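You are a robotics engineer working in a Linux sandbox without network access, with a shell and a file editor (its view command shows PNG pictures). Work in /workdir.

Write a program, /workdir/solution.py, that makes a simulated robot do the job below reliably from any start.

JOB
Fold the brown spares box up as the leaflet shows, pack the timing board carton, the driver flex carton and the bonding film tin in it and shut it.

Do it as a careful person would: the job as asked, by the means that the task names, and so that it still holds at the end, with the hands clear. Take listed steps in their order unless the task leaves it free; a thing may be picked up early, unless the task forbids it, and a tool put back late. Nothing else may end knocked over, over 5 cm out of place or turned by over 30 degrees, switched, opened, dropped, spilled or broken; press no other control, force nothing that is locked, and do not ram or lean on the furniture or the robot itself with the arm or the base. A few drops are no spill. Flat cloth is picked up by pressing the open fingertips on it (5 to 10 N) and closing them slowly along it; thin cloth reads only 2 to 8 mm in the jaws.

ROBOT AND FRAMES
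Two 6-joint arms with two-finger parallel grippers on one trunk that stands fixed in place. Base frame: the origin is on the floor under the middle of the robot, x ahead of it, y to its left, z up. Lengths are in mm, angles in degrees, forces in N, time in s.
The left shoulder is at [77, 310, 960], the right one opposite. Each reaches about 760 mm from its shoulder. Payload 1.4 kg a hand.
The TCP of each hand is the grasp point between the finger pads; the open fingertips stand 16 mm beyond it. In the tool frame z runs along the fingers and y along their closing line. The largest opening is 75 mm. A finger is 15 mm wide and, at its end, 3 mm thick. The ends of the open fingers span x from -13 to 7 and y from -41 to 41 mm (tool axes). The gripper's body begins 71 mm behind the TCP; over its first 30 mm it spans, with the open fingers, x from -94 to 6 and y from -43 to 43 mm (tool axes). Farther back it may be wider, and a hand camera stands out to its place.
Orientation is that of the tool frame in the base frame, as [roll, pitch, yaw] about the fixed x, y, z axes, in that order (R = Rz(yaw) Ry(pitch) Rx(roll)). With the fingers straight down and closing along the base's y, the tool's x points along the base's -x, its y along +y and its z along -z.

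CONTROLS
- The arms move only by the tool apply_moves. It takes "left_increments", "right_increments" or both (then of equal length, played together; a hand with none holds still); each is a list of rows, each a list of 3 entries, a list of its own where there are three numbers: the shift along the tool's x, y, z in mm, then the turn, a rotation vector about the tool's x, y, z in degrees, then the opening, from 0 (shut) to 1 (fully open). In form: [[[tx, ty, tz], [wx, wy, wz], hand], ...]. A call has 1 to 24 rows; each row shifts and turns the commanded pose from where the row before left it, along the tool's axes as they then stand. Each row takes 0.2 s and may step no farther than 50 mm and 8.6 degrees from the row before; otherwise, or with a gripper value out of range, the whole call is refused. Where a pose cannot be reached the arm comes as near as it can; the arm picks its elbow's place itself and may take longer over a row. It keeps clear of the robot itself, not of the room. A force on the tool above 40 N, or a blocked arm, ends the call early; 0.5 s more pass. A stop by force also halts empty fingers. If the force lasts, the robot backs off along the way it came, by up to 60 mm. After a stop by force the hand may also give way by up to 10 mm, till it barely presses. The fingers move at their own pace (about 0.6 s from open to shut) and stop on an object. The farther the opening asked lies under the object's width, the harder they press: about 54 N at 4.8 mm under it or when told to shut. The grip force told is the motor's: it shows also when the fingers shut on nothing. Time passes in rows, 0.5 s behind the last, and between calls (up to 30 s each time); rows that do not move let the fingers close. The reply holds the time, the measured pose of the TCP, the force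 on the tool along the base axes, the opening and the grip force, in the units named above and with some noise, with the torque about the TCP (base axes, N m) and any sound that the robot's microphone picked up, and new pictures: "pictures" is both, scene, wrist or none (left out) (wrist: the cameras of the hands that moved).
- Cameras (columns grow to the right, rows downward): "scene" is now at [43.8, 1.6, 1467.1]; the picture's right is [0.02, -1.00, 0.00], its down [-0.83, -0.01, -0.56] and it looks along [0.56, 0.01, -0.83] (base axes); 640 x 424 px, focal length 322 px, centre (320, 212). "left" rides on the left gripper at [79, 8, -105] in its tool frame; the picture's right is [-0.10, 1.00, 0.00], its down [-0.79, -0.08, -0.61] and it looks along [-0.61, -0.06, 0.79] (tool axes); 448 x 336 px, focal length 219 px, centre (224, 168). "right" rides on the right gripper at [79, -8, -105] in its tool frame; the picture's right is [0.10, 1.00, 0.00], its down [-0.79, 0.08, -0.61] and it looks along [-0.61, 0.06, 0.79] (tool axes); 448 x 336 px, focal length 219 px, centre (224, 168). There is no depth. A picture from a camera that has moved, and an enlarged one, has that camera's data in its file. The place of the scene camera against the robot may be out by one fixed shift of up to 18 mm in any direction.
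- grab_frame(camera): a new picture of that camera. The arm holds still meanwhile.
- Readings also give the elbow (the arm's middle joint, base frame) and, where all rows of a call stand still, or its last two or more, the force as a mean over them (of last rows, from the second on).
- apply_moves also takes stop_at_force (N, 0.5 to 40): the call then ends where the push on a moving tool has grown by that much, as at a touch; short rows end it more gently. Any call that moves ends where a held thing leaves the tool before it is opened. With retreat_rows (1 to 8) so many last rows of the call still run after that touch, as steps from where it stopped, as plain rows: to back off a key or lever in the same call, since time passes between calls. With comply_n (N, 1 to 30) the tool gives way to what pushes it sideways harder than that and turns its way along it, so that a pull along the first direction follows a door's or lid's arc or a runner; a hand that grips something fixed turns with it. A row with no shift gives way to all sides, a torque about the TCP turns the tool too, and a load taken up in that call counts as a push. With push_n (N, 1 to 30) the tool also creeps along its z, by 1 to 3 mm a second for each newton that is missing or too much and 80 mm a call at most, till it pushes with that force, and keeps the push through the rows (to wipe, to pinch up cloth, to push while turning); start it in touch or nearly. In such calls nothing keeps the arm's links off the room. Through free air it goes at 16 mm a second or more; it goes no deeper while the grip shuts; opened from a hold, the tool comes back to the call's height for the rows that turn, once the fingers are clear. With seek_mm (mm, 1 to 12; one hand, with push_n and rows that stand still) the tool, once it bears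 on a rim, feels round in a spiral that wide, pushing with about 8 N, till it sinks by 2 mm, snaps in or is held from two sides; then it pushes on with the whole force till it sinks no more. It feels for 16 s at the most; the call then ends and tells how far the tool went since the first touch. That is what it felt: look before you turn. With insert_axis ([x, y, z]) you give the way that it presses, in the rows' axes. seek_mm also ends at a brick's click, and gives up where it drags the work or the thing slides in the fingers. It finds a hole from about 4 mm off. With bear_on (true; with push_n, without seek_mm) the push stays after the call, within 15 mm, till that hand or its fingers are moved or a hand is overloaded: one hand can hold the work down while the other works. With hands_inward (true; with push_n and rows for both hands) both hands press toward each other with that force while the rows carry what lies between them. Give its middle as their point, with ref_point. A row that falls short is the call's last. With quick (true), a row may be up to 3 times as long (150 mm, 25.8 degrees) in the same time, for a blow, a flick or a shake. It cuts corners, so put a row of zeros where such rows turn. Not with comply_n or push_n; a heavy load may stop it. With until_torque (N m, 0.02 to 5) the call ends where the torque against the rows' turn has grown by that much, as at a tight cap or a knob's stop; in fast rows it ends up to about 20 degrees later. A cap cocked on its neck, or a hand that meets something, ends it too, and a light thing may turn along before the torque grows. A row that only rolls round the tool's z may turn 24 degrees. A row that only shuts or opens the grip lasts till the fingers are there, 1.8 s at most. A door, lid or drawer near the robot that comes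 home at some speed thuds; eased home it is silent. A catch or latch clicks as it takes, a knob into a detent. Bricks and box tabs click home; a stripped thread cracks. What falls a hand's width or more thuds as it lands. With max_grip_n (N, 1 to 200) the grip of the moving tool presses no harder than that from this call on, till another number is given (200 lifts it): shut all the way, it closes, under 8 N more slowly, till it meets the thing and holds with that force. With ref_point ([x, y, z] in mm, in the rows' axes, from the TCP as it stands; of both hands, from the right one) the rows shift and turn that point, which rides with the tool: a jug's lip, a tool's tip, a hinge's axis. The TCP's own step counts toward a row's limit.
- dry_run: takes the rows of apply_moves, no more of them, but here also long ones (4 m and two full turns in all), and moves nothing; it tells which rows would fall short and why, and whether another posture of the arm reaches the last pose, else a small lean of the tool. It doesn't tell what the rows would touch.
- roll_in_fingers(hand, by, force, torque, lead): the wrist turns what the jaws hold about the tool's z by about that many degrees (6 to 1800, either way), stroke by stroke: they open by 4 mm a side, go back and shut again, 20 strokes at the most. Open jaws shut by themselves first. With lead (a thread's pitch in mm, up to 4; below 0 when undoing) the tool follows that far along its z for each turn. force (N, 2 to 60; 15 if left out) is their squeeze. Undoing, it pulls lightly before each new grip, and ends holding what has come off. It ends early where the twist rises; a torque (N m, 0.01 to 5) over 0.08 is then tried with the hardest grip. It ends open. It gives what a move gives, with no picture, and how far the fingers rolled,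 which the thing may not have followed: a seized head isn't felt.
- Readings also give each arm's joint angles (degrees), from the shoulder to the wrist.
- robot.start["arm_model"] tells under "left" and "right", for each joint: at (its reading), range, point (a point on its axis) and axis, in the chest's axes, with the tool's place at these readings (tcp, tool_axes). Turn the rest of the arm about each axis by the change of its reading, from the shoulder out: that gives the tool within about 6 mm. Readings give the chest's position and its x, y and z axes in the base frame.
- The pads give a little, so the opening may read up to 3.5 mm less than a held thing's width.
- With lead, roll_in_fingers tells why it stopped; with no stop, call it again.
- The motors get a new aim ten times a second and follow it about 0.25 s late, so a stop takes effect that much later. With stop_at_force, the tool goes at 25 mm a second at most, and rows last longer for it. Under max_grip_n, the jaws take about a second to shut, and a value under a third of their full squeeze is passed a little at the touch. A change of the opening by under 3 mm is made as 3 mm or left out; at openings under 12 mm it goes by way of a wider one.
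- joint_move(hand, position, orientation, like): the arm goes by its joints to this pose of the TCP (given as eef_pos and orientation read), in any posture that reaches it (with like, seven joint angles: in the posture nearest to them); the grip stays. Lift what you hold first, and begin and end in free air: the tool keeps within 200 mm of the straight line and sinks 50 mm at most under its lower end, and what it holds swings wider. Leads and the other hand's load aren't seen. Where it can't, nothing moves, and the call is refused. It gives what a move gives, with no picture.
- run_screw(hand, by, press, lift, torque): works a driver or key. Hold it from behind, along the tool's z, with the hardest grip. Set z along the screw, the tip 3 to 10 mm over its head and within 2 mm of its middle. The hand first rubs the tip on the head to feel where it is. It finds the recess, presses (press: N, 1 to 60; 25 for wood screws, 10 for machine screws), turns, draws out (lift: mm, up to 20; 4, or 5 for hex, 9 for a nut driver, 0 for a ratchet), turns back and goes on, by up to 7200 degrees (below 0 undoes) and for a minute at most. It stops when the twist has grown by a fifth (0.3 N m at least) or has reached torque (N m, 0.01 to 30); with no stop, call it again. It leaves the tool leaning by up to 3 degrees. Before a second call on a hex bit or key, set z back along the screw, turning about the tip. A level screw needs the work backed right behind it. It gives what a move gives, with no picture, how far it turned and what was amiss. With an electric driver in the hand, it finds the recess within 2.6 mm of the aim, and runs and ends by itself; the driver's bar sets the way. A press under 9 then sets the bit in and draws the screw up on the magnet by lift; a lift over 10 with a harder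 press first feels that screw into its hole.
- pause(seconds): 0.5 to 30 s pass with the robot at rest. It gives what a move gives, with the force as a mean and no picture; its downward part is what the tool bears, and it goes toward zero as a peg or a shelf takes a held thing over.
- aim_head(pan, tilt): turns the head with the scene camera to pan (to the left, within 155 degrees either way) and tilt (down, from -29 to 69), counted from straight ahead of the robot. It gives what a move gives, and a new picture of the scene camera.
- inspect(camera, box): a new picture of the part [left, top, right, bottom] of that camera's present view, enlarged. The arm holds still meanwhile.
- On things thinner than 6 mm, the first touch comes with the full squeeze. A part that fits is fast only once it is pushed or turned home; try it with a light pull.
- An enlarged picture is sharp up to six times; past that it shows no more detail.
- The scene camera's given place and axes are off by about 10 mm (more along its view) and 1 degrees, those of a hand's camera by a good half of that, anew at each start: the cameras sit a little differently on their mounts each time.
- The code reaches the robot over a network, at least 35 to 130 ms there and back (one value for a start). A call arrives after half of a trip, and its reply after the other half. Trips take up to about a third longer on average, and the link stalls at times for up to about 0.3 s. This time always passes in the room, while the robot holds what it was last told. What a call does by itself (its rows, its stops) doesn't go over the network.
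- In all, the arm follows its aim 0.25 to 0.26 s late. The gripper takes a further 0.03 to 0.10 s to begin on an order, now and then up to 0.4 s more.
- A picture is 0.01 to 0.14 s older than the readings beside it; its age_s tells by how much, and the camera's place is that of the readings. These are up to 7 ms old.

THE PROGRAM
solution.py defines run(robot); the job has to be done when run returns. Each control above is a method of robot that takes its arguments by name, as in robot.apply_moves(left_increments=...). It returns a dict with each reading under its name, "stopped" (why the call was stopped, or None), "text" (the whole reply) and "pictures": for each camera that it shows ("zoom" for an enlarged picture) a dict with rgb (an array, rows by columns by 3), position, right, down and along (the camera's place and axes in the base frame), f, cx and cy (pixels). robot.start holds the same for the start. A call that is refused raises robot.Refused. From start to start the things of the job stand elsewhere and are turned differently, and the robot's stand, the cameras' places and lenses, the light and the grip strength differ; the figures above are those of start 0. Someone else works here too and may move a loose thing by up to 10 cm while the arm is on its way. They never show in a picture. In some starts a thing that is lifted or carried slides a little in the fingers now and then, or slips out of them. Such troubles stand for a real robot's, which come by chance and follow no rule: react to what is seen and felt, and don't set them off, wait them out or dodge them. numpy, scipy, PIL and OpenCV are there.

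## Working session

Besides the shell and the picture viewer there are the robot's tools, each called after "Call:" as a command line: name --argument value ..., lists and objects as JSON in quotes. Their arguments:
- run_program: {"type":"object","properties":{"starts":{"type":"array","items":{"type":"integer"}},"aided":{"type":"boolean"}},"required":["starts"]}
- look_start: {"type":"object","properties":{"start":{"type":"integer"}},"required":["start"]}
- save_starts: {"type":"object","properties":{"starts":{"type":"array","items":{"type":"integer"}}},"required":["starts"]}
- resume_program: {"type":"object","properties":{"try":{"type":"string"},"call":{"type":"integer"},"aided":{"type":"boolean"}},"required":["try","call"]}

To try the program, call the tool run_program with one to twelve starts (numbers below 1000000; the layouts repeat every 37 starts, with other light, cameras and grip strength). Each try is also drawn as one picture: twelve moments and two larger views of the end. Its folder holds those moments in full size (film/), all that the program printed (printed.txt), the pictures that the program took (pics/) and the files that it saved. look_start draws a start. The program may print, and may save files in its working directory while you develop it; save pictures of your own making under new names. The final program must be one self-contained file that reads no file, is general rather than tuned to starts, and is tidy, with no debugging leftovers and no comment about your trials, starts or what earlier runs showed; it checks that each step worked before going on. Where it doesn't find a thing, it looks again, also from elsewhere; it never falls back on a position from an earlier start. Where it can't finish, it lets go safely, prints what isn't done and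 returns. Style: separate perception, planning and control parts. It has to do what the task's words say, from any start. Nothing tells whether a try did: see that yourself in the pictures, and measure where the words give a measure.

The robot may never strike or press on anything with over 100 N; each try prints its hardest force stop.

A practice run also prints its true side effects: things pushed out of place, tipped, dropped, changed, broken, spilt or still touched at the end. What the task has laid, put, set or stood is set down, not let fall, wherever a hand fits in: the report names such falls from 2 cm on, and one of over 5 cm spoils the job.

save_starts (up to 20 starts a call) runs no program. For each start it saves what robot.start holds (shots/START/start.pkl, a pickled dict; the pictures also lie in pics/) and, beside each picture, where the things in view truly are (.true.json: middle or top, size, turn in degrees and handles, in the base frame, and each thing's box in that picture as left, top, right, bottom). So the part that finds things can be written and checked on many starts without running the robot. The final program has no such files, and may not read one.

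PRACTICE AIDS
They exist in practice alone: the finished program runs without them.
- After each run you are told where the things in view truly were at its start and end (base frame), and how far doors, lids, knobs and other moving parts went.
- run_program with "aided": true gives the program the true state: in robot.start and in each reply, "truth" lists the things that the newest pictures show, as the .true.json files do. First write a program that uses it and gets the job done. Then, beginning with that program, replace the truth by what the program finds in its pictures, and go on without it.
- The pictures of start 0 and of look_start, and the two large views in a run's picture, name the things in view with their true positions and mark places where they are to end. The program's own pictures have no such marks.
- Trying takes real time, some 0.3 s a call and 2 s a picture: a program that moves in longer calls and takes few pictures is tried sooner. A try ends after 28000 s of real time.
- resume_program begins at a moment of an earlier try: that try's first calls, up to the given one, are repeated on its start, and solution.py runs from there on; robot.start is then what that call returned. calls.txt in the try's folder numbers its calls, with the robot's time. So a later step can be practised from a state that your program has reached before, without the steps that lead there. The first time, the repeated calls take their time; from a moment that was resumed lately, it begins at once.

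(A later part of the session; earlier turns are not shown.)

```bash
cd /workdir; cat src2/plan.py
```

```text
from bench import *

# =============================================================================
# Planning: ways through free air
# =============================================================================

HAND_CORNERS = np.array([[x, y, z] for x, z, half in ((6, 16, 41), (-94, -71, 43), (92, -105, 21))
                         for y in (-half, half)])


def upright(heading):
    """The tool pointing straight down, with its x axis (the camera's side) along this level heading."""
    return np.column_stack([heading, np.cross(-Z, heading), -Z])


def leaning(heading, lean):
    """The tool with its camera towards this heading and its top leaning that way too."""
    return rot(np.cross(Z, heading), lean) @ upright(heading)


def tool_at(rotation, place, point=TIP):
    """The pose of the tool that is turned so and has this point of it at this place."""
    return frame(rotation, place - rotation @ point)


def raised(pose, height):
    return shift(Z * height) @ pose


def drawn_back(pose, distance):
    return pose @ shift(-Z * distance)


def parking_pose(side, table):
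    return frame(upright(-X), [260, -side * 440, table + 220])


def lookout_poses(side, table):
    """Poses from which a hand's camera sees its half of the table."""
    return [frame(upright(-X), [x, -side * y, table + 230]) for x, y in ((420, 380), (420, 160), (300, 250))]


def headroom(pose, obstacles):
    """How far the pose has to be raised for the hand to pass over the table and over what stands near it."""
    corners = apply(pose, HAND_CORNERS)
    near = np.linalg.norm(obstacles[:, None, :2] - corners[:, :2], axis=2).min(1) < 75
    floor = obstacles[near, 2].max(initial=obstacles[:, 2].min() + 46) + 20
    return max(0.0, floor - corners[:, 2].min())


def posture_above(arm, pose, height, near):
    """The joint angles for the pose, raised by as much of this height as the arm can reach."""
    for part, seed in product((1, 0.8, 0.6, 0.4, 0), (near, arm.chain.zero)):
        angles = arm.solve(raised(pose, part * height), seed)
        if angles is not None:
            return angles
    raise Trouble(f'the {arm.hand} hand cannot reach {pose[:3, 3].round()}')


def transit(arm, step, obstacles):
    """A path that rises over the obstacles, swings to above the step's pose and comes straight down to it."""
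    first, last = (posture_above(arm, pose, headroom(pose, obstacles), arm.goal.angles) for pose in (arm.aim, step.pose))
    path = arm.line([Step(arm.pose_at(first), push=NO_PUSH)], stride=25)
    swing = np.linspace(first, last, int(np.abs(last - first).max() / 6) + 2)
    heights = ndimage.maximum_filter1d([headroom(arm.pose_at(angles), obstacles) for angles in swing], 3)
    for angles, height in zip(swing[1:], heights[1:]):
        path.append(path[-1].towards(step, 1, posture_above(arm, arm.pose_at(angles), height, angles)))
    return path + arm.line([step], stride=25, last=path[-1])


def margins(arm, poses, opening=0.0):
    """How far the arm has stayed from its joints' limits, from being stretched and from the trunk, up to each pose."""
    found, angles = np.full(len(poses), -np.inf), arm.chain.zero
    for k, pose in enumerate(poses):
        angles = arm.solve(pose, angles, opening)
        if angles is None:
            break
        readings = angles - arm.offsets
        found[k] = min(arm.chain.joint_margin(angles), arm.chain.joint_margin(readings), arm.chain.trunk_margin(readings, opening))
    return np.minimum.accumulate(found)


def ease(arm, poses, opening=0.0):
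    return margins(arm, poses, opening)[-1]


def survey_poses(arm, side, box):
    """Varied poses from which the hand's camera sees the flat blank, ordered so that the ways are short."""
    chance = np.random.default_rng(0)
    farthest = apply(box, RIM)[:, 0].max() - 60
    postures = []
    for spread in np.linspace(0, 1, 2000):      # the middle of the blank first, then its outer parts too
        rotation = (rot(Z, side * chance.uniform(-60, 100)) @ rot(X, chance.uniform(-35, 35))
                    @ rot(Y, chance.uniform(-25, 30)) @ upright(-X))
        spot = apply(box, [chance.uniform(-70, 70) * (1 + spread), chance.uniform(-80, 60 + 200 * spread), 0])
        pose = tool_at(rotation, spot - rotation @ [-0.4, 0, 0.92] * chance.uniform(180, 250), arm.camera[:3, 3])
        corners = apply(pose, HAND_CORNERS)
        if corners[:, 2].min() > box[2, 3] + 75 and 190 < corners[:, 0].min() and corners[:, 0].max() < farthest:
            if ease(arm, [pose], FULL_OPENING) > 6:
                postures.append(arm.solve(pose, arm.chain.zero))
        if len(postures) == 60:
            break
    if len(postures) < 5:
        raise Trouble(f'the blank lies out of reach of the {arm.hand} hand')
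    postures = np.array(postures)
    scaled = postures / postures.std(0)
    chosen = [0]
    while len(chosen) < min(12, len(postures) / 4):
        chosen.append(np.linalg.norm(scaled[:, None] - scaled[chosen], axis=2).min(1).argmax())
    ordered = [arm.goal.angles]
    while chosen:
        nearest = min(chosen, key=lambda k: np.abs(postures[k] - ordered[-1]).max())
        chosen.remove(nearest)
        ordered.append(postures[nearest])
    return [arm.pose_at(angles) for angles in ordered[1:]]


# =============================================================================
# Planning: where the box stands for each part of the job, and its ways there
# =============================================================================

STATIONS = {'sides': [(370, 0, -90)],                                       # x, y and yaw; the best first
            'front': [(420, -20, -55), (420, -35, -44), (420, -50, -34)],
            'lid': [(478, -105, 22)],
            'shut': [(420, -60, 0)]}
DRAG_SPOTS = [(68, -149), (110, -98), (110, 92), (105, 168), (105, 208), (54, 264)]    # near corners of panels


def kept_from_leaflet(box, folds, room):
    return shift(X * min(0.0, room.short_of_leaflet(np.vstack(panel_corners(box, folds))).min() - 5)) @ box


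def station(name, folds, room, table):
    """The box's pose in which the arms best reach what they have to, as far as the table allows."""
    for x, y, yaw in STATIONS[name]:
        box = kept_from_leaflet(level(max(x, room.edge + 150) if name == 'front' else x, y, table, yaw), folds, room)
        if box[0, 3] > x - 12:
            break
    return box


def sliding_way(box, goal, folds, room):
    """The poses through which the box slides to the goal."""
    return [box] + [kept_from_leaflet(between(box, goal, part), folds, room) for part in np.linspace(0, 1, 9)[1:]]


def stroke_way(box, goal, room, share=1.0):
    """The poses of the flat blank in one stroke towards the goal."""
    middle = apply(box, BLANK_MIDDLE)
    offset = apply(goal, BLANK_MIDDLE) - middle
    offset *= 120 / max(length(offset), 120)
    turn = np.clip(wrap(yaw_of(goal) - yaw_of(box)), -50, 50)
    poses = [shift(offset * part) @ turn_about(middle, Z, turn * part) @ box for part in np.linspace(0, share, 7)]
    return [box] + [kept_from_leaflet(pose, FLAT, room) for pose in poses[1:]]


def drag_stroke(arms, boxes, room):
    """For each hand, the fingertip's poses that slide the blank through the box poses; None if there are none."""
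    tracks = [np.array([apply(box, [side * x, y, CARD]) for box in boxes]) for x, y in DRAG_SPOTS for side in SIDES]
    choices = {LEFT: [], RIGHT: []}
    for (side, arm), track in product(arms.items(), tracks):
        if track[:, 0].min() > max(room.edge + 20, 260) and (side * track[:, 1]).max() < 40:
            towards_foot = (arm.chain.points[0] - track.mean(0)) * [1, 1, 0]
            poses = [tool_at(leaning(towards_foot / length(towards_foot), 20), place) for place in track]
            margin = min(ease(arm, poses), ease(arm, [shift(-20 * X - 7 * Z) @ pose for pose in poses]))
            if margin > 3 and room.short_of_leaflet(track).min() > 80:
                choices[side].append((min(margin, 15), track, poses))
    best, stroke = 0, None
    for (left_margin, left_track, left_poses), (right_margin, right_track, right_poses) in product(*choices.values()):
        gap = (left_track - right_track)[:, 1].min()
        score = min(gap, 220) + 3 * min(left_margin, right_margin)
        if gap > 140 and score > best:
            best, stroke = score, {LEFT: left_poses, RIGHT: right_poses}
    return stroke


class Footprint:
    """The part of the table that the box sweeps over in the course of the job."""

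    CELL = 4.0
    ORIGIN = np.array([0.0, -700.0])

    def __init__(self, box, folds, room, by_way_of=None):
        table, boxes = box[2, 3], [box] if by_way_of is None else sliding_way(box, by_way_of, folds, room)
        sides, front = (station(name, FLAT, room, table) for name in ('sides', 'front'))
        lid, shut = (station(name, TRAY, room, table) for name in ('lid', 'shut'))
        if folds['side', LEFT] < 45:
            for _ in range(5):
                boxes += stroke_way(boxes[-1], sides, room)
        if folds['front'] < 80:
            boxes += sliding_way(boxes[-1], front, FLAT, room)
        sweep = [(each, folds) for each in boxes]
        for first, last in ((boxes[-1], lid), (lid, front), (front, shut)):
            sweep += [(each, TRAY) for each in sliding_way(first, last, TRAY, room)]
        shapes = [(corners[:, :2] - self.ORIGIN) / self.CELL for each in sweep for corners in panel_corners(*each)]
        self.distances = ndimage.distance_transform_edt(filled((350, 250), shapes) == 0) * self.CELL

    def distance(self, points):
        return sample(self.distances, (points[..., :2] - self.ORIGIN) / self.CELL, 0.0)


# =============================================================================
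# Planning: the fingers on the box
# =============================================================================

OUTER, INNER = 1, -1


def crease_frame(name, along=0.0):
    """A frame on the table under this place of a panel's crease: x towards the panel's free edge, z up."""
    panel = PANELS[name]
    outward = np.cross(Z, panel.axis)
    return frame(np.column_stack([outward, -panel.axis, Z]), panel.crease * [1, 1, 0] + along * np.abs(panel.axis))


class Jaws:
    """Steps for jaws that close across a crease. Places and pushes are given along the crease frame's x and z."""

    def __init__(self, crease, facing, lean=0):
        self.crease, self.facing, self.lean = crease, facing, lean
        self.outward = crease[:3, 0]

    def fingertip(self, finger, width):
        return TIP + finger * self.facing * Y * width / 2 + X * 6 * np.sign(self.lean)

    def step(self, finger, x, z, tilt, width, push=(0, 0), opening=None):
        """This finger's tip at a place, with the top of the tool tilted inward."""
        point = self.fingertip(finger, width)
        rotation = rot(Y, -tilt) @ leaning(self.facing * Y, self.lean)
        return Step(self.crease @ tool_at(rotation, np.array([x, 0, z]), point), width if opening is None else opening,
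                    self.crease[:3, :3] @ [push[0], 0, push[1]], point)

    def fingers(self):
        """The makers of steps for the outer finger, for the middle between the fingers and for the inner finger."""
        return [partial(self.step, finger) for finger in (OUTER, 0, INNER)]

    def place(self, pose, finger=0, width=0):
        """Where a fingertip, or else the middle between them, is when the tool has this pose."""
        return apply(inverse(self.crease) @ pose, self.fingertip(finger, width))[::2]


def fingertip_on(box, side, x, y, z, lean, forward=0):
    """The shut fingers of this side's hand on a place of its half of the box, their top leaning outward and forward."""
    return box @ tool_at(rot(Y, side * lean) @ leaning(-Y, forward), np.array([side * x, y, z]))


def side_wall_grip(side):
    return tool_at(upright(-Y), np.array([side * 86.5, 10, CARD + 8]))


def front_wall_grip(x):
    return tool_at(upright(-X), np.array([x, -65.6, 9]))


def box_under(pose, grip, table):
    """The level pose of the box that a hand in this pose holds with this grip."""
    yaw = yaw_of(pose @ inverse(grip))
    return level(*(pose[:3, 3] - rot(Z, yaw) @ grip[:3, 3])[:2], table, yaw)


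def tipped(box, angle):
    """The box tipped forward over the foot of its front wall."""
    return box @ turn_about(np.array([0, -70.35, 0]), X, angle)


def pinch(panel, tip, along, camera, lean, opening, push):
    """The jaws on both faces of a panel. The tip's place and the ways of fingers and camera are those on the flat blank."""
    rotation = np.column_stack([camera, np.cross(along, camera), along]) @ rot(Y, -lean)
    return Step(panel @ tool_at(rotation, np.array(tip) + Z * CARD / 2), opening, panel[:3, 2] * push, TIP)


def ear_pinch(box, ear, angle, opening=0, back=0, push=0, lean=15, radius=36, offset=0):
    name, side = ear
    end = 1 if name == 'back ear' else -1
    panel = box @ panel_poses({**FLAT, ('side', side): 93, ear: angle})[ear]
    tip = [side * (110.7 + back), end * (65.8 + radius), offset]
    return pinch(panel, tip, -side * X, -end * Y, lean, opening, push)


def ear_reach(box, ear, rest, angle, lean, back=0):
    """The open jaws round an ear that rests at a smaller angle than the one to which they are turned."""
    return ear_pinch(box, ear, angle, 46, back, lean=lean, radius=30, offset=-35 * np.tan(np.radians(angle - rest)))


def ear_sweep(arm, box, ear, rest):
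    """The angle and the lean at which the hand takes an ear and the greatest angle to which it turns it; or None."""
    starts = sorted(product(np.arange(rest, rest + 51, 4), range(15, 46, 5)), key=lambda start: 2 * start[0] + start[1])
    start = next((each for each in starts if ease(arm, [ear_reach(box, ear, rest, *each).pose], 46) > 5), None)
    ends = np.arange(80, 161, 5)
    end = ends[margins(arm, [ear_pinch(box, ear, angle).pose for angle in ends], 20) > 2].max(initial=0)
    return (*start, end) if start and end >= 125 else None


def lid_hold(box, side):
    return fingertip_on(box, side, 72, 148, CARD + 1, 30, 16)


def ear_station(arms, box, folds, room, side):
    """A pose of the box in which this side's ears can be folded: its present one, if that will do."""
    def will_do(pose):
        return ease(arms[-side], [lid_hold(pose, -side)]) > 4 and all(
            ear_sweep(arms[side], pose, ear, folds[ear]) for ear in ears_to_fold(folds, side))

    if will_do(box):
        return box
    x, y, yaw = STATIONS['sides'][0]
    for error, turn in product((10, 5, 0), (0, 8, 16)):
        pose = kept_from_leaflet(level(x, y, box[2, 3], yaw - side * turn), folds, room)
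        if will_do(shift(-error * X) @ pose):
            return pose
    raise Trouble('there is no room to fold the ears')


def ears_to_fold(folds, side):
    return [ear for ear in (('back ear', side), ('front ear', side)) if folds[ear] < 80]


def wing_pinch(box, side, slope, angle, opening=0, back=0):
    panel = box @ panel_poses({**FLAT, 'back': slope, ('wing', side): angle})['wing', side]
    return pinch(panel, [side * 108, 210 + back, 0], -Y, -side * X, -5, opening, 0)


def flap_pinch(box, slope, angle, opening=0, back=0):
    panel = box @ panel_poses({**FLAT, 'back': slope, 'flap': angle})['flap']
    return pinch(panel, [-20, 258.8 + back, 0], -Y, -X, 15, opening, 0)


def lid_pinch(box, slope, bend=0, opening=0, back=0, push=0):
    """The jaws on the lid from beyond its flap. They push as if at the top of the back wall, to spare the lid's crease."""
    poses = panel_poses({**FLAT, 'back': slope, 'lid': bend})
    wall = box @ poses['back']
    pose = pinch(box @ poses['lid'], [-20, 219.8 + back, 0], -Y, -X, 15, opening, 0).pose
    return Step(pose, opening, wall[:3, 2] * push, apply(inverse(pose) @ wall, [0, 113.8, CARD / 2]))


def counter_hold(box, grip, slope, lift):
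    """The hand on the front wall, holding the box down against this lift on the lid."""
    inset = lift * (70 + 138 * cos(slope)) / 4 / max(lift, 5)
    return Step(box @ grip, push=-Z * 4 * min(lift, 5), point=apply(inverse(grip), grip[:3, 3] + [0, inset, -16]))


def lid_spot(slope, bend):
    """The place on the outside of the lid at which a finger pushes it, along x and z of the back crease's frame."""
    face = CARD / 2 * direction(slope + bend - 90)
    return [0, CARD / 2] + 44.8 * direction(slope) + 55 * direction(slope + bend) + face


def lid_push(jaws, slope, bend, rake, push=0, offset=(0, 0), opening=0):
    """A finger on the outside of the lid, with the tool raked by this much from the level."""
    return jaws.step(INNER, *lid_spot(slope, bend) + offset, rake - 90, opening, push * direction(slope + bend + 90))


def lid_straddle(jaws, bend, on_lid, on_wall):
    """One finger behind the upright back wall and the other on the lid, pushing with these forces."""
    span = lid_spot(90, bend) - [CARD / 2, 37]
    rake = np.degrees(np.arctan2(-span[0], span[1]))
    step = jaws.step(INNER, *lid_spot(90, bend), rake - 90, length(span), on_lid * direction(180 + bend) - [on_wall, 0])
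    step.point = jaws.fingertip((on_wall - on_lid) / (on_wall + on_lid) if on_wall else INNER, length(span))
    return step


def flap_edge(bend, angle):
    """The place of the flap's free edge, along x and z of the front crease's frame."""
    y, z = 128 * direction(90 + bend) + 37 * direction(90 + bend + angle) + CARD / 2 * direction(bend + angle)
    return np.array([-138 - y, 44.8 + CARD / 2 + z])


def shoehorn(jaws, place, push=0, tilt=-28):
    """One steep finger for the flap to slide on. With the other finger outside the front wall, it ends inside that wall."""
    return jaws.step(INNER, *place, tilt, 21, (-push, 0))


# =============================================================================
# Planning: picking and placing the items
# =============================================================================

class Grasp:
    """A way for a hand to hold an item."""

    PLAY = 14.0     # of the open jaws round the item

    def __init__(self, side, item, yaw, lean):
        self.side, self.item, self.lean = side, item, lean
        self.pose = tool_at(leaning(rot(Z, yaw) @ X, lean), Z * (4 + 6 * sin(abs(lean))))
        self.width = item.size[0 if yaw % 180 == 90 else 1]

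    def step(self, place, height=0.0, opening=0.0, push=0.0):
        return Step(raised(place, height) @ self.pose, opening, -Z * push, TIP)

    def clearance(self, place, obstacles):
        """How far the open hand, round the item in this place, stays from the obstacles."""
        x, y, z = apply(inverse(place @ self.pose), obstacles).T
        depth, y = TIP[2] - z, np.abs(y)
        face = (self.width + self.PLAY) / 2 + np.interp(depth, (0, 28, 80), (2.5, 5.5, 24))
        finger = np.max([-depth, x - 6.5, 0.77 * (-5.5 - 0.84 * depth - x), y - face], axis=0)
        palm = np.max([87 - depth, x - 6.5, -94 - x, y - 45], axis=0)
        camera = np.max([105 - depth, x - 95, -x, y - 24], axis=0)
        return np.min([finger, palm, camera])


def carrying_way(item, first, last, box, obstacles):
    """The poses of an item on a way as low as may be, from above one place to above another, round the box's lid."""
    start, end = (apply(inverse(box), pose[:3, 3]) for pose in (first, last))
    places = [first, last]
    if abs(end[0]) < 86 and abs(start[0]) > 170 and start[1] > end[1]:
        places.insert(1, shift(box[:3, 0] * (np.sign(start[0]) * 170 - end[0])) @ last)
    way = [first] + [between(one, other, part) for one, other in zip(places, places[1:])
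                     for part in np.linspace(0, 1, steps_between(one, other, 12, 5) + 1)[1:]]
    tops = [obstacles[np.linalg.norm(obstacles[:, :2] - pose[:2, 3], axis=1) < item.radius + 15, 2]
            .max(initial=box[2, 3] + 10) for pose in way]
    return [raised(pose, top + 10 - pose[2, 3]) for pose, top in zip(way, ndimage.maximum_filter1d(tops, 5))]


def choose_grasp(arms, item, place, targets, box, obstacles):
    """The grasp with which a hand best takes the item from its place to one of the targets, and that target."""
    options = []
    for side, yaw, lean in product(SIDES, range(0, 360, item.symmetry), (0, 15, -15)):
        grasp = Grasp(side, item, yaw, lean)
        at_place = grasp.clearance(place, obstacles)
        for rank, target in enumerate(targets):
            clearance = min(at_place, grasp.clearance(target, obstacles))
            distance = length((place[:3, 3] - arms[side].chain.points[0])[:2])
            if clearance > 0:
                options.append((min(clearance, 9) - apart(place, target)[1] / 60 - abs(lean) / 15 - distance / 100 - rank / 99,
                                grasp, target))
    for _, grasp, target in sorted(options, key=lambda option: -option[0]):
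        arm = arms[grasp.side]
        if all(ease(arm, [pose @ grasp.pose], FULL_OPENING) > 5 for pose in (place, target)):
            way = [raised(place, 50), *carrying_way(item, place, target, box, obstacles)[::2], target]
            if ease(arm, [pose @ grasp.pose for pose in way], FULL_OPENING) > 3:
                return grasp, target
    raise Trouble(f'there is no way to take the {item.name} where it has to go')


def free_places(item, place, others, footprint, room):
    """Poses for the item on the table, out of the box's way and clear of the other items; the nearest first."""
    spots = cuboid(np.arange(300, 540, 20), np.arange(-420, 421, 20), (place[2, 3],))
    free = ((footprint.distance(spots) > item.radius + 45) & (spots[:, 0] > room.edge + item.radius + 35)
            & (room.short_of_leaflet(spots) > 130))
    for other, pose in others.items():
        free &= np.linalg.norm(spots - pose[:3, 3], axis=1) > item.radius + other.radius + 35
    nearest = sorted(spots[free], key=lambda spot: length(spot - place[:3, 3]))[:8]
    return [frame(place[:3, :3], spot) for spot in nearest]
```

```bash
cd /workdir; cat src2/ctl.py; cat src2/bench.py
```

```text
from see import *

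# =============================================================================
# Control
# =============================================================================

HANDS = {LEFT: 'left', RIGHT: 'right'}
JOINTS = [0, 1, 3, 4, 5, 6]                                 # the readings that belong to driven joints
LAG = np.array([0.22, 0.95, 0.45, 0.5, 0.57, 0.42])          # how far friction holds each joint back
STIFFNESS = np.radians([80, 80, 80, 10, 10, 10]) * 1000     # of the motors, N mm per degree
FLEX = np.array([0.06, 0.05, 0.1, 0.4, 0.4, 0.4]) / 1000    # beyond the motors, degrees per N mm
PLAY = np.array([0.15, 0.0, 0.0, 0.05, 0.05, 0.05])         # of the gears, to either side
TIP = np.array([0.5, 0.0, 16.0])                            # between the ends of the fingers, in the tool frame
FULL_OPENING = 75.0
FINGER = np.vstack([cuboid((-5.5, 6.5), (0, 3), (16,)), cuboid((-80, 6.5), (0, 26), (-71,))])
PALM = np.vstack([cuboid((-94, 6), (-45, 45), (-71, -101)), cuboid((-84, -4), (-40, 40), (-190,))])
CAMERA_ARM = cuboid((0, 95), (-24, 24), (-90, -125))
NO_PUSH = np.zeros(3)
TRUNK_CORNER = np.array([159.0, 859.0])                     # x and z of the upper front edge of the robot's stand
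# The balls that the robot keeps off its stand: their centres in the tool frame, their radii, and which finger they ride on.
BALL_CENTRES = np.array([[81, 0, -127]] + 2 * [[-71, 0, -80], [-19, 0, -45], [-2, 0, 0]], float)
BALL_RADII = np.array([30] + 2 * [48, 40, 24])
BALL_FINGERS = np.array([0, 1, 1, 1, -1, -1, -1])


def joint_angles(reply, hand):
    return np.array(reply[hand + '_joint angles'])[JOINTS]


def told_pose(reply, hand):
    rotation = Rotation.from_euler('xyz', reply[hand + '_orientation'], degrees=True).as_matrix()
    return frame(rotation, reply[hand + '_eef_pos'])


class Chain:
    """The kinematics of an arm as its controller has them."""

    def __init__(self, start, hand):
        model = start['arm_model'][hand]
        chest = Z * round(start['chest position'][2])
        self.zero = np.array(model['at'])[JOINTS]
        self.low, self.high = np.array(model['range'])[JOINTS].T
        self.points = np.array(model['point'])[JOINTS] + chest
        self.axes = np.array(model['axis'])[JOINTS]
        self.tool = frame(orthonormal(*model['tool_axes']), model['tcp'] + chest)

    def links(self, angles):
        """The tool's pose, and a point and the axis of each joint."""
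        pose, points, axes = np.eye(4), [], []
        for point, axis, angle in zip(self.points, self.axes, angles - self.zero):
            points.append(apply(pose, point))
            axes.append(pose[:3, :3] @ axis)
            pose = pose @ turn_about(point, axis, angle)
        return pose @ self.tool, np.array(points), np.array(axes)

    def pose(self, angles):
        return self.links(angles)[0]

    def solve(self, target, angles):
        """The joint angles near the given ones that reach the target, or None."""
        scale = np.array([1, 1, 1, 3, 3, 3.0])
        for _ in range(60):
            pose, points, axes = self.links(angles)
            error = np.r_[target[:3, 3] - pose[:3, 3], rotvec(target[:3, :3] @ pose[:3, :3].T)] * scale
            if np.abs(error).max() < 0.02:
                return angles
            slopes = np.vstack([np.radians(np.cross(axes, pose[:3, 3] - points).T), axes.T]) * scale[:, None]
            change = np.linalg.solve(slopes.T @ slopes + 0.01 * np.eye(6), slopes.T @ error)
            angles = np.clip(angles + change * min(1, 20 / np.abs(change).max()), self.low, self.high)
        return None

    def trunk_margin(self, angles, opening):
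        centres = apply(self.pose(angles), BALL_CENTRES + np.outer(BALL_FINGERS, Y * opening / 2))
        return (np.linalg.norm(np.maximum(centres[:, ::2] - TRUNK_CORNER, 0), axis=1) - BALL_RADII).min()

    def joint_margin(self, angles):
        return min(*(angles - self.low), *(self.high - angles), angles[2] - 30)

    def torques(self, angles, point, force):
        """The joint torques with which this point of the tool pushes with this force."""
        pose, points, axes = self.links(angles)
        return np.cross(axes, apply(pose, point) - points) @ force

    def weight_torques(self, angles):
        """The joint torques that carry the arm's own weight."""
        pose, points, axes = self.links(angles)
        middles = (points[1:4] + points[2:5]) / 2
        centres = [*middles, apply(pose, [-44, 0, -150]), apply(pose, [-35, 0, -90])]
        torques = np.zeros(6)
        for link, (centre, weight) in enumerate(zip(centres, (13.7, 9.8, 4.4, 3.9, 6.9)), 2):
            torques[:link] += weight * np.cross(axes[:link], centre - points[:link])[:, 2]
        return torques


class Step:
    """What an arm is to do at one moment. What is left out stays as it was."""

    def __init__(self, pose=None, opening=None, push=None, point=None, angles=None):
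        self.pose = pose            # of the tool
        self.opening = opening      # of the fingers
        self.push = push            # the force with which the tool is to push
        self.point = point          # the point of the tool that pushes
        self.angles = angles        # of the joints, worked out from the pose

    def towards(self, other, part, angles):
        """The step that lies this part of the way to another one."""
        def blend(mine, its):
            return mine if its is None else mine + (np.asarray(its, float) - mine) * part
        return Step(None, blend(self.opening, other.opening), blend(self.push, other.push),
                    blend(self.point, other.point), angles)


class Arm:
    """One soft arm: where it truly is, and the command that brings it to a pose with a push."""

    def __init__(self, start, hand):
        self.hand = hand
        self.chain = Chain(start, hand)
        self.camera = inverse(told_pose(start, hand)) @ View(start['pictures'][hand]).pose
        self.offsets = np.zeros(6)          # true joint angles less their readings
        self.mount = np.eye(4)              # true place of the arm's foot against its told one
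        self.lens = np.eye(4)               # true place of the hand camera against its told one
        self.sightings = 0                  # from how many these errors are known
        self.read(start)
        self.goal = Step(opening=self.width, point=TIP)
        self.forget_command()

    def read(self, reply):
        """Takes the joint angles from the told pose, which is given more finely than they are."""
        coarse = joint_angles(reply, self.hand)
        fine = self.chain.solve(told_pose(reply, self.hand), coarse)
        self.width = reply[self.hand + '_grip_width']
        self.reading = coarse if fine is None or np.abs(fine - coarse).max() > 0.3 else fine

    def forget_command(self):
        """Takes the present readings as the command, as the robot does after a stop."""
        self.command = self.reading.copy()
        self.lead = np.zeros(6)             # against the friction
        self.trim = np.zeros(6)             # against the error that was left
        self.goal = Step(None, self.goal.opening, NO_PUSH, self.goal.point, self.angles)

    def slack(self, angles, strain):
        """How far the links lie beyond the readings when the command leads these by the strain."""
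        friction = np.clip(strain, -LAG, LAG)
        torques = self.chain.weight_torques(angles) + STIFFNESS * (strain - friction)
        return self.offsets - FLEX * torques - PLAY * friction / LAG

    @property
    def angles(self):
        return self.reading + self.slack(self.reading, self.command - self.reading)

    @property
    def pose(self):
        return self.pose_at(self.angles)

    @property
    def aim(self):
        return self.pose_at(self.goal.angles)

    @property
    def miss(self):
        """How far the pushing point is from its goal."""
        return apply(self.pose, self.goal.point) - apply(self.aim, self.goal.point)

    def pose_at(self, angles):
        return self.mount @ self.chain.pose(angles)

    def fingers(self):
        """The corners of each finger."""
        return [apply(self.pose, (FINGER + Y * self.width / 2) * [1, way, 1]) for way in (1, -1)]

    def solids(self):
        """The corners of convex solids that enclose the arm and the hand."""
        joints = apply(self.mount, self.chain.links(self.angles)[1])[:, None] + cuboid(*[(-45, 45)] * 3)
        links = [np.vstack(pair) for pair in zip(joints[1:], joints[2:])]
        return links + [apply(self.pose, PALM), apply(self.pose, CAMERA_ARM)] + self.fingers()

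    def solve(self, pose, near, opening=0.0):
        angles = self.chain.solve(inverse(self.mount) @ pose, near)
        return angles if angles is not None and self.chain.trunk_margin(angles - self.offsets, opening) > 0 else None

    def line(self, steps, stride=20.0, turn=5.0, rise=4.0, last=None, least=1):
        """A path along straight lines through the steps, by at most this stride, turn and rise of force a row."""
        path = [last or self.goal]
        for step in steps:
            first = path[-1]
            start = self.pose_at(first.angles)
            end = start if step.pose is None else step.pose
            count = max(least, steps_between(start, end, stride, turn))
            if step.push is not None:
                count = max(count, int(np.ceil(length(step.push - first.push) / rise)))
            for k in range(1, count + 1):
                row = first.towards(step, k / count, None)
                row.angles = self.solve(between(start, end, k / count), path[-1].angles, row.opening)
                if row.angles is None:
                    raise Trouble(f'the {self.hand} hand cannot reach {end[:3, 3].round()}')
                path.append(row)
        return path[1:]

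    def rest_of(self, path):
        """The part of a path that lies ahead."""
        return path[np.argmin([length(step.angles - self.angles) for step in path]):]

    def command_for(self, step):
        """The command for the next step: it leads by the friction and by the push."""
        change = step.angles - self.goal.angles
        self.lead = np.clip(self.lead + 6 * change, -LAG, LAG)
        self.trim *= 0.97 ** np.abs(change).max()
        self.goal = step
        strain = self.lead + self.trim + self.chain.torques(step.angles, step.point, step.push) / STIFFNESS
        command = step.angles - self.slack(step.angles, strain) + strain
        return np.clip(command, self.chain.low + 0.1, self.chain.high - 0.1)

    def correct(self):
        """Changes lead and trim so that the joints make up what they still lack."""
        lack = self.goal.angles - self.angles
        pose, points, axes = self.chain.links(self.angles)
        levers = np.linalg.norm(np.cross(axes, apply(pose, self.goal.point) - points), axis=1)
        lacking = np.abs(np.radians(lack)) * levers > 0.5
        sliding = np.sign(lack) * self.lead > 0.5 * LAG
        self.trim += np.where(lacking & sliding, 0.8 * lack, 0)
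        self.trim[lacking & ~sliding] = 0
        self.lead = np.where(lacking & ~sliding, np.sign(lack) * LAG * 0.7, self.lead)

    def push_lacking(self, axes):
        """The further push, along these axes, that would bring the pushing point to its goal."""
        levers = np.array([self.chain.torques(self.goal.angles, self.goal.point, axis) for axis in axes])
        compliance = np.radians(levers / STIFFNESS) @ levers.T
        return -np.linalg.solve(compliance, axes @ self.miss) @ axes

    def rows_needed(self, command):
        return steps_between(self.chain.pose(self.command), self.chain.pose(command), 44, 7.6)

    def rows(self, command, count):
        """That many rows of apply_moves, which lead to the command."""
        poses = [self.chain.pose(self.command + (command - self.command) * k / count) for k in range(count + 1)]
        self.command = command
        twists = [twist_of(inverse(first) @ last) for first, last in zip(poses, poses[1:])]
        opening = float(np.clip(self.goal.opening / FULL_OPENING, 0, 1))
        return [[twist[:3].tolist(), twist[3:].tolist(), opening] for twist in twists]

    def calibrate(self, sightings):
        """Fits the arm's errors to sightings (reading, command, true pose of the camera, its covariance)."""
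        spread = np.r_[[3.0] * 6, 6, 6, 6, 0.7, 0.7, 0.7, 15, 15, 15, 1, 1, 2]
        self.offsets = np.zeros(6)
        angles = [reading + self.slack(reading, command - reading) for reading, command, *_ in sightings]
        noise = np.diag([0.3, 0.3, 0.3, 0.1, 0.1, 0.1]) ** 2
        whiteners = [np.linalg.inv(np.linalg.cholesky(covariance + noise)) for *_, covariance in sightings]

        def mount(errors):
            return shift(self.chain.points[0]) @ nudge(errors[12:]) @ shift(-self.chain.points[0])

        def misses(errors):
            foot, lens = mount(errors), self.camera @ nudge(errors[6:12])
            twists = [whitener @ twist_of(inverse(seen) @ foot @ self.chain.pose(q + errors[:6]) @ lens)
                      for q, whitener, (_, _, seen, _) in zip(angles, whiteners, sightings)]
            return np.r_[np.ravel(twists), errors / spread]

        errors = least_squares(misses, np.zeros(18), x_scale=spread, max_nfev=6).x
        fit = least_squares(misses, errors, x_scale=spread, loss='soft_l1', f_scale=2, max_nfev=10)
        self.offsets, self.lens, self.mount = fit.x[:6], nudge(fit.x[6:12]), mount(fit.x)
        self.goal.angles = self.angles
        return float(np.median(np.abs(fit.fun[:-18])))


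class Rig:
    """Both arms and the cameras."""

    def __init__(self, robot):
        self.robot = robot
        self.arms = {side: Arm(robot.start, hand) for side, hand in HANDS.items()}
        self.casts = {camera: colour_cast(picture) for camera, picture in robot.start['pictures'].items()}
        self.head = None                    # the latest wide view of the scene camera
        self.head_error = np.eye(4)         # true pose of that camera against its told one
        self.clock = robot.start['clock']
        self.clicks = 0

    def note(self, reply):
        self.clock = reply['clock']
        self.clicks += (reply.get('heard') or '').count('click')
        for arm in self.arms.values():
            arm.read(reply)
        return reply

    def synchronise(self, side):
        """Makes the robot's command and the one kept here the same, by a move to a stated pose."""
        arm = self.arms[side]
        pose = arm.chain.pose(arm.command)
        orientation = Rotation.from_matrix(pose[:3, :3]).as_euler('xyz', degrees=True)
        try:
            self.note(self.robot.joint_move(hand=arm.hand, position=pose[:3, 3].tolist(), orientation=orientation.tolist(),
                                            like=np.insert(arm.command, 2, 0).tolist()))
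        except self.robot.Refused:
            arm.forget_command()

    def play(self, paths, **options):
        """Runs the arms together along their paths, given by side."""
        rows = {self.arms[side]: [] for side in paths}
        held = {arm: arm.width for arm in rows if arm.goal.opening == 0 and arm.width > 1.5}
        for k in range(max(map(len, paths.values()))):
            commands = {arm: arm.command_for(path[min(k, len(path) - 1)]) for arm, path in zip(rows, paths.values())}
            count = max(arm.rows_needed(command) for arm, command in commands.items())
            for arm, command in commands.items():
                rows[arm] += arm.rows(command, count)
        for first in range(0, max(map(len, rows.values())), 24):
            increments = {arm.hand + '_increments': each[first:first + 24] for arm, each in rows.items()}
            try:
                reply = self.note(self.robot.apply_moves(**increments, **options))
                hitch = reply['stopped'] or ('out of reach' if 'out of reach' in reply['text'] else None)
            except self.robot.Refused as refusal:
                hitch = str(refusal)
            if hitch:
                rest = {side: arm.rest_of(paths.get(side, [arm.goal])) for side, arm in self.arms.items()}
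                for side in SIDES:
                    self.arms[side].forget_command()
                for side in SIDES:
                    self.synchronise(side)
                if any(arm.width < width / 2 for arm, width in held.items()):
                    raise Trouble('a thing has slipped out of the fingers')
                if 'left the tool' not in hitch:
                    raise Trouble(f'a move was cut short ({hitch})')
                return self.play(rest)      # only a panel has slid from between fingers that were guiding it

    def move(self, side, *steps, stride=20.0, turn=5.0, **options):
        self.play({side: self.arms[side].line(steps, stride, turn)}, **options)

    def move_both(self, steps, stride=20.0, turn=5.0, **options):
        """Moves the hands through their steps, given by side, so that they reach each step together."""
        paths = {side: [self.arms[side].goal] for side in steps}
        for together in zip(*steps.values()):
            count = max(len(self.arms[side].line([step], stride, turn, last=paths[side][-1]))
                        for side, step in zip(steps, together))
            for side, step in zip(steps, together):
                paths[side] += self.arms[side].line([step], last=paths[side][-1], least=count)
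        self.play({side: path[1:] for side, path in paths.items()}, **options)

    def steer(self, side, *steps, axes=np.eye(3), stride=6.0, most=7.0):
        """Follows the steps against an uncertain resistance, mending the push along these axes after each short move."""
        arm, extra = self.arms[side], np.zeros(3)
        for row in arm.line(steps, stride):
            row.push = row.push + extra
            self.play({side: [row]})
            extra = extra + 0.7 * arm.push_lacking(np.array(axes))
            extra *= most / max(length(extra), most)

    def settle(self, *sides, within=1.2):
        """Corrects the commands till the hands, in free air, are at their goals."""
        for _ in range(4):
            astray = [side for side in sides if length(self.arms[side].miss) > within]
            if not astray:
                return
            for side in astray:
                self.arms[side].correct()
            self.play({side: [self.arms[side].goal] for side in astray})

    def grip(self, side, force, thickness, what):
        """Shuts the fingers with this force and checks that something of this thickness is between them."""
        self.move(side, Step(opening=0), max_grip_n=force)
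        if abs(self.arms[side].width - thickness) > 4:
            self.move(side, Step(), Step())
        self.check_grip(side, thickness, what)

    def check_grip(self, side, thickness, what):
        if not max(1.0, thickness - 6) < self.arms[side].width < thickness + 6:
            raise Trouble(f'the {HANDS[side]} hand does not hold {what}')

    def wait(self, seconds):
        self.note(self.robot.pause(seconds=seconds))

    def turn_head(self, pan, tilt):
        self.note(self.robot.aim_head(pan=pan, tilt=tilt))

    def picture(self, camera):
        return View(self.robot.grab_frame(camera=camera)['pictures'][camera], self.casts[camera])

    def hand_view(self, side):
        """A picture of this hand's camera, with the camera's true pose."""
        arm = self.arms[side]
        view = self.picture(arm.hand)
        view.pose = arm.pose @ arm.camera @ arm.lens
        view.hide(arm.fingers(), 12)
        return view

    def from_head(self, view, pose):
        view.pose = pose
        view.hide([solid for arm in self.arms.values() for solid in arm.solids()], round(view.focal / 120))
        return view

    def scene_view(self):
        view = self.picture('scene')
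        self.head = self.from_head(view, self.head_error @ view.pose)
        return self.head

    def close_view(self, points, margin):
        """An enlarged picture of the scene camera that shows these points with a margin in mm."""
        pixels = self.head.project(points[:, None] + cuboid((-margin, margin), (-margin, margin), (0,))).reshape(-1, 2)
        size = np.array(self.head.rgb.shape[1::-1], float)
        half = size / 2 * min(1.0, (np.ptp(pixels, axis=0) / size).max())
        middle = np.clip((pixels.min(0) + pixels.max(0)) / 2, half, size - half)
        box = [int(round(edge)) for edge in (*(middle - half), *(middle + half))]
        picture = self.robot.inspect(camera='scene', box=box)['pictures']['zoom']
        return self.from_head(View(picture, self.casts['scene']), self.head.pose)

    def shift_world(self, correction):
        """Moves the frame in which all places are given."""
        self.head_error = correction @ self.head_error
        self.head.pose = correction @ self.head.pose
        for arm in self.arms.values():
            arm.mount = correction @ arm.mount
from ctl import *

# =============================================================================
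# What is known of the things on the table
# =============================================================================

BENCH_HEIGHT = 740.0    # a first guess; the blank's size in the pictures corrects it


class Bench:
    def __init__(self, rig):
        self.rig = rig
        self.box = level(400, 0, BENCH_HEIGHT, 0)
        self.folds = dict(FLAT)
        self.items = {}             # the pose of each item when it was last seen
        self.room = None
        self.last_card = None       # where the card's colour was when the box was last found

    @property
    def table(self):
        return self.box[2, 3]

    def obstacles(self, but=None):
        """Points on the edges of the box and of the items."""
        return np.vstack([panel_edges(self.box, self.folds)]
                         + [apply(pose, item.points) for item, pose in self.items.items() if item is not but])

    def find_blank(self):
        """Finds the flat blank and, from it, the table's plane. Turns the head if need be."""
        for pan in (None, 0, 25, -25):
            if pan is not None:
                self.rig.turn_head(pan, 58)
            self.rig.head_error = np.eye(4)
            view = self.rig.scene_view()
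            seen = search_box(view, self.box, FLAT, range(0, 360, 3))
            for each in (view, self.rig.close_view(apply(seen, RIM), 30)):
                camera, _, fitting = locate_camera(each, seen, (8, 5, 3, 2, 2))
                seen = each.pose @ inverse(camera) @ seen
            if fitting > 0.4 * len(RIM):
                self.box = level(*seen[:3, 3], yaw_of(seen))
                self.rig.head_error = self.box @ inverse(seen)
                return
        raise Trouble('the flat box is nowhere to be seen')

    def take_bearings(self):
        """Ties the frame to the arms' true feet, and finds the free part of the table."""
        feet = [apply(arm.mount, arm.chain.points[0]) - arm.chain.points[0] for arm in self.rig.arms.values()]
        correction = shift(-np.mean(feet, axis=0))
        self.rig.shift_world(correction)
        self.box = correction @ self.box
        self.room = Room(self.rig.head, self.table)

    def find_box(self, *free, turn=60):
        """Finds the box, turned by this much at most, and measures the free creases."""
        view = self.rig.scene_view()
        self.box, self.folds = self.measure_box(view, free, turn)
        self.last_card = view.card

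    def measure_box(self, view, free, turn):
        box, folds = self.box, self.folds
        for _ in range(2 if free else 1):
            folds = search_folds(view, box, folds, free)
            box = search_box(view, box, folds, range(-turn, turn + 1, 3))
        close = self.rig.close_view(np.vstack(panel_corners(box, folds)), 35)
        box, folds, share = locate_box(close, box, folds, free)
        if share < 0.35:
            raise Trouble('the box does not look as it should')
        return box, folds

    def box_has_moved(self):
        """Whether card shows, near the box, where there was none, and the box then proves to lie elsewhere."""
        view = self.rig.scene_view()
        near = ndimage.distance_transform_edt(view.silhouette(self.box, self.folds) == 0)
        new = ndimage.distance_transform_edt(self.last_card == 0) > 2.5
        if (view.card * (new & (near > 2.5) & (near < 40))).sum() < 60:
            return False
        return not is_near(self.box, self.measure_box(view, (), 30)[0], 5, 2)

    def resting_place(self, place):
        """The place, at the height of the table or of the box's floor, whichever lies there."""
        inside = (np.abs(apply(inverse(self.box), place)[:2]) < PANELS['base'].outline.max(0)).all()
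        return np.r_[place[:2], self.table + CARD * inside]

    def find_item(self, item):
        """Finds the item with the scene camera, among the places that have its colour."""
        for place in item_candidates(self.rig.head, item, self.table):
            near = self.resting_place(place)
            if self.spot_item(self.rig.close_view(near[None], 85), item, near):
                return True
        return False

    def spot_item(self, view, item, near):
        pose = locate_item(view, item, near)
        if pose is not None:
            self.items[item] = pose
        return pose is not None

    def is_packed(self, item):
        """Whether the item, when last seen, lay in its place in the box."""
        offsets = [apart(self.items[item], berth) for berth in item.berths(self.box)]
        return any(distance < 10 and (item.round or turn < 12) for distance, turn in offsets)
```

```bash
cd /workdir; sed -n 295,390p src2/job.py
```

```text
    for inset in (3, 6, 0):
        if hands.rig.clicks == clicks:
            latch_front(hands, inset)
    hands.rig.move(RIGHT, Step(opening=30, push=NO_PUSH), Step(), Step(raised(hands.arms[RIGHT].aim, 55)))
    bench.folds.update(front=90, top=90, inner=90)
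    hands.look('front')
    if bench.folds['front'] <= 80:
        bench.folds.update(top=45, inner=45)
        raise Trouble('the front wall has sprung open')


def front_jaws(hands):
    return Jaws(hands.bench.box @ crease_frame('front', 20), -1, -15)


def side_wall_pressed(hands):
    """The left hand pressing the box on the table against the right hand's push."""
    return Step(hands.bench.box @ raised(hands.grip, -8), push=4 * front_jaws(hands).outward - 20 * Z)


def raise_front(hands):
    """The left hand lifts the box a little, so that the right fingers get under the front wall and push it up."""
    rig, bench, box, grip, jaws = hands.rig, hands.bench, hands.bench.box, hands.grip, front_jaws(hands)
    middle, out = jaws.fingers()[1], jaws.outward
    hands.go({RIGHT: middle(115, 40, -22, 0)})
    if bench.folds['front'] < 20:
        lifted = box @ turn_about(279 * Y, X, -5.5) @ turn_about(-86.5 * X, Y, -6) @ raised(grip, -8)
        rig.move_both({LEFT: [Step(lifted)], RIGHT: [middle(111, 9, -22, 0)]}, stride=10)
        rig.settle(RIGHT, within=3)
        rig.move_both({LEFT: [Step(push=out), Step(push=5 * out)],
                       RIGHT: [middle(87, 8, -22, 0, (-1, 0)), middle(86, 8, -22, 0, (-6, 0))]}, stride=8)
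    rig.move_both({LEFT: [Step(box @ raised(grip, -6), push=5 * out - 4 * Z), side_wall_pressed(hands)],
                   RIGHT: [middle(86, 9, -22, 0, (-6, 3)), middle(85, 12, -22, 0, (-6, 4))]}, stride=5)
    rig.move(RIGHT, middle(71, 36, -22, 0, (-5, 2)), middle(50, 64, -22, 0, (-3, 0)), middle(22, 76, -30, 0, (-3, 0)), stride=7)
    hands.follow_holder()
    bench.folds.update(front=66, top=8, inner=8)
    bench.find_box('front', turn=15)
    if bench.folds['front'] < 45:
        raise Trouble('the front wall has not come up')


def catch_front(hands):
    """Brings the right hand before a front wall that has been rolled once and has sprung open."""
    hands.go({RIGHT: front_jaws(hands).step(INNER, 45, 60, -42, 44)})
    hands.rig.move(LEFT, side_wall_pressed(hands))


def roll_front(hands, height):
    """One finger leads the wall's upper half over and down, while the other comes to stand behind the wall."""
    rig, arm, jaws = hands.rig, hands.arms[RIGHT], front_jaws(hands)
    outer, _, inner = jaws.fingers()
    x = jaws.place(arm.pose, INNER, arm.width)[0]
    rig.move(RIGHT, inner(x, height, -42, 44, (-2, 0)), turn=4, stride=8, max_grip_n=15)
    rig.steer(RIGHT, inner(-2, height, -42, 44, (-4, 0)), inner(-16, (height + 64) / 2, -42, 44, (-6, -3)),
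              inner(-27, 61, -42, 44, (-5, -5)))
    rig.steer(RIGHT, outer(1.4, 33, -35, 41, (-6, -5)), outer(1.4, 35, -15, 37, (-5, -5)), outer(1.4, 30, 0, 34, (-4, -6)),
              outer(1.4, 19, 0, 31, (-3, -6)), axes=[Z], most=4)
    rig.move(RIGHT, *[outer(1.4, 19, 0, width, (-3, -width / 5)) for width in (28, 25, 22, 18, 14)])
    rig.move(RIGHT, Step(opening=0), max_grip_n=25)
    rig.move(RIGHT, jaws.step(0, jaws.place(arm.pose)[0], 19, 0, 0, (0, -4)))
    rig.check_grip(RIGHT, FRONT_WALL, 'the rolled wall')


def latch_front(hands, inset):
    """The left fingers press on the rolled wall, while the right ones work its tabs to and fro till they click home."""
    rig, jaws, clicks = hands.rig, front_jaws(hands), hands.rig.clicks
    x, z = jaws.place(hands.arms[RIGHT].pose)
    top = fingertip_on(hands.bench.box, LEFT, 62, inset - 69 - x, CARD + 46, 22)
    rig.move(LEFT, Step(drawn_back(top, 25), 0), stride=15)
    rig.move(LEFT, Step(drawn_back(top, 8)))
    rig.settle(LEFT, within=2)
    down = top[:3, 2] - Z
    rig.move(LEFT, Step(raised(top, -2)), Step(push=13 * down), stride=3)
    for opening, squeeze, press in 2 * [(14, 12, 13), (14, 12, 2), (14, 12, 13), (0, 12, 8), (0, 35, 13)]:
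        if rig.clicks == clicks:
            rig.move_both({LEFT: [Step(push=press * down), Step(), Step()],
                           RIGHT: [jaws.step(0, x, z, 0, 0, opening=opening), Step(), Step()]}, max_grip_n=squeeze)
    hands.let_up(LEFT, top, 25)


# =============================================================================
# The job: folding the lid
# =============================================================================

WINGS = [('wing', RIGHT), ('wing', LEFT)]


def fold_lid(hands):
    """The right hand holds the front wall; the left raises the back wall and folds the lid's wings and flap in."""
    bench = hands.bench
    make_way(hands)
    hands.take_wall(RIGHT, front_wall_grip(-30), FRONT_WALL, 60)
    hands.carry(hands.station('lid'))
    if bench.folds['back'] < 30:
        raise_back(hands)
    for wing in WINGS:
```

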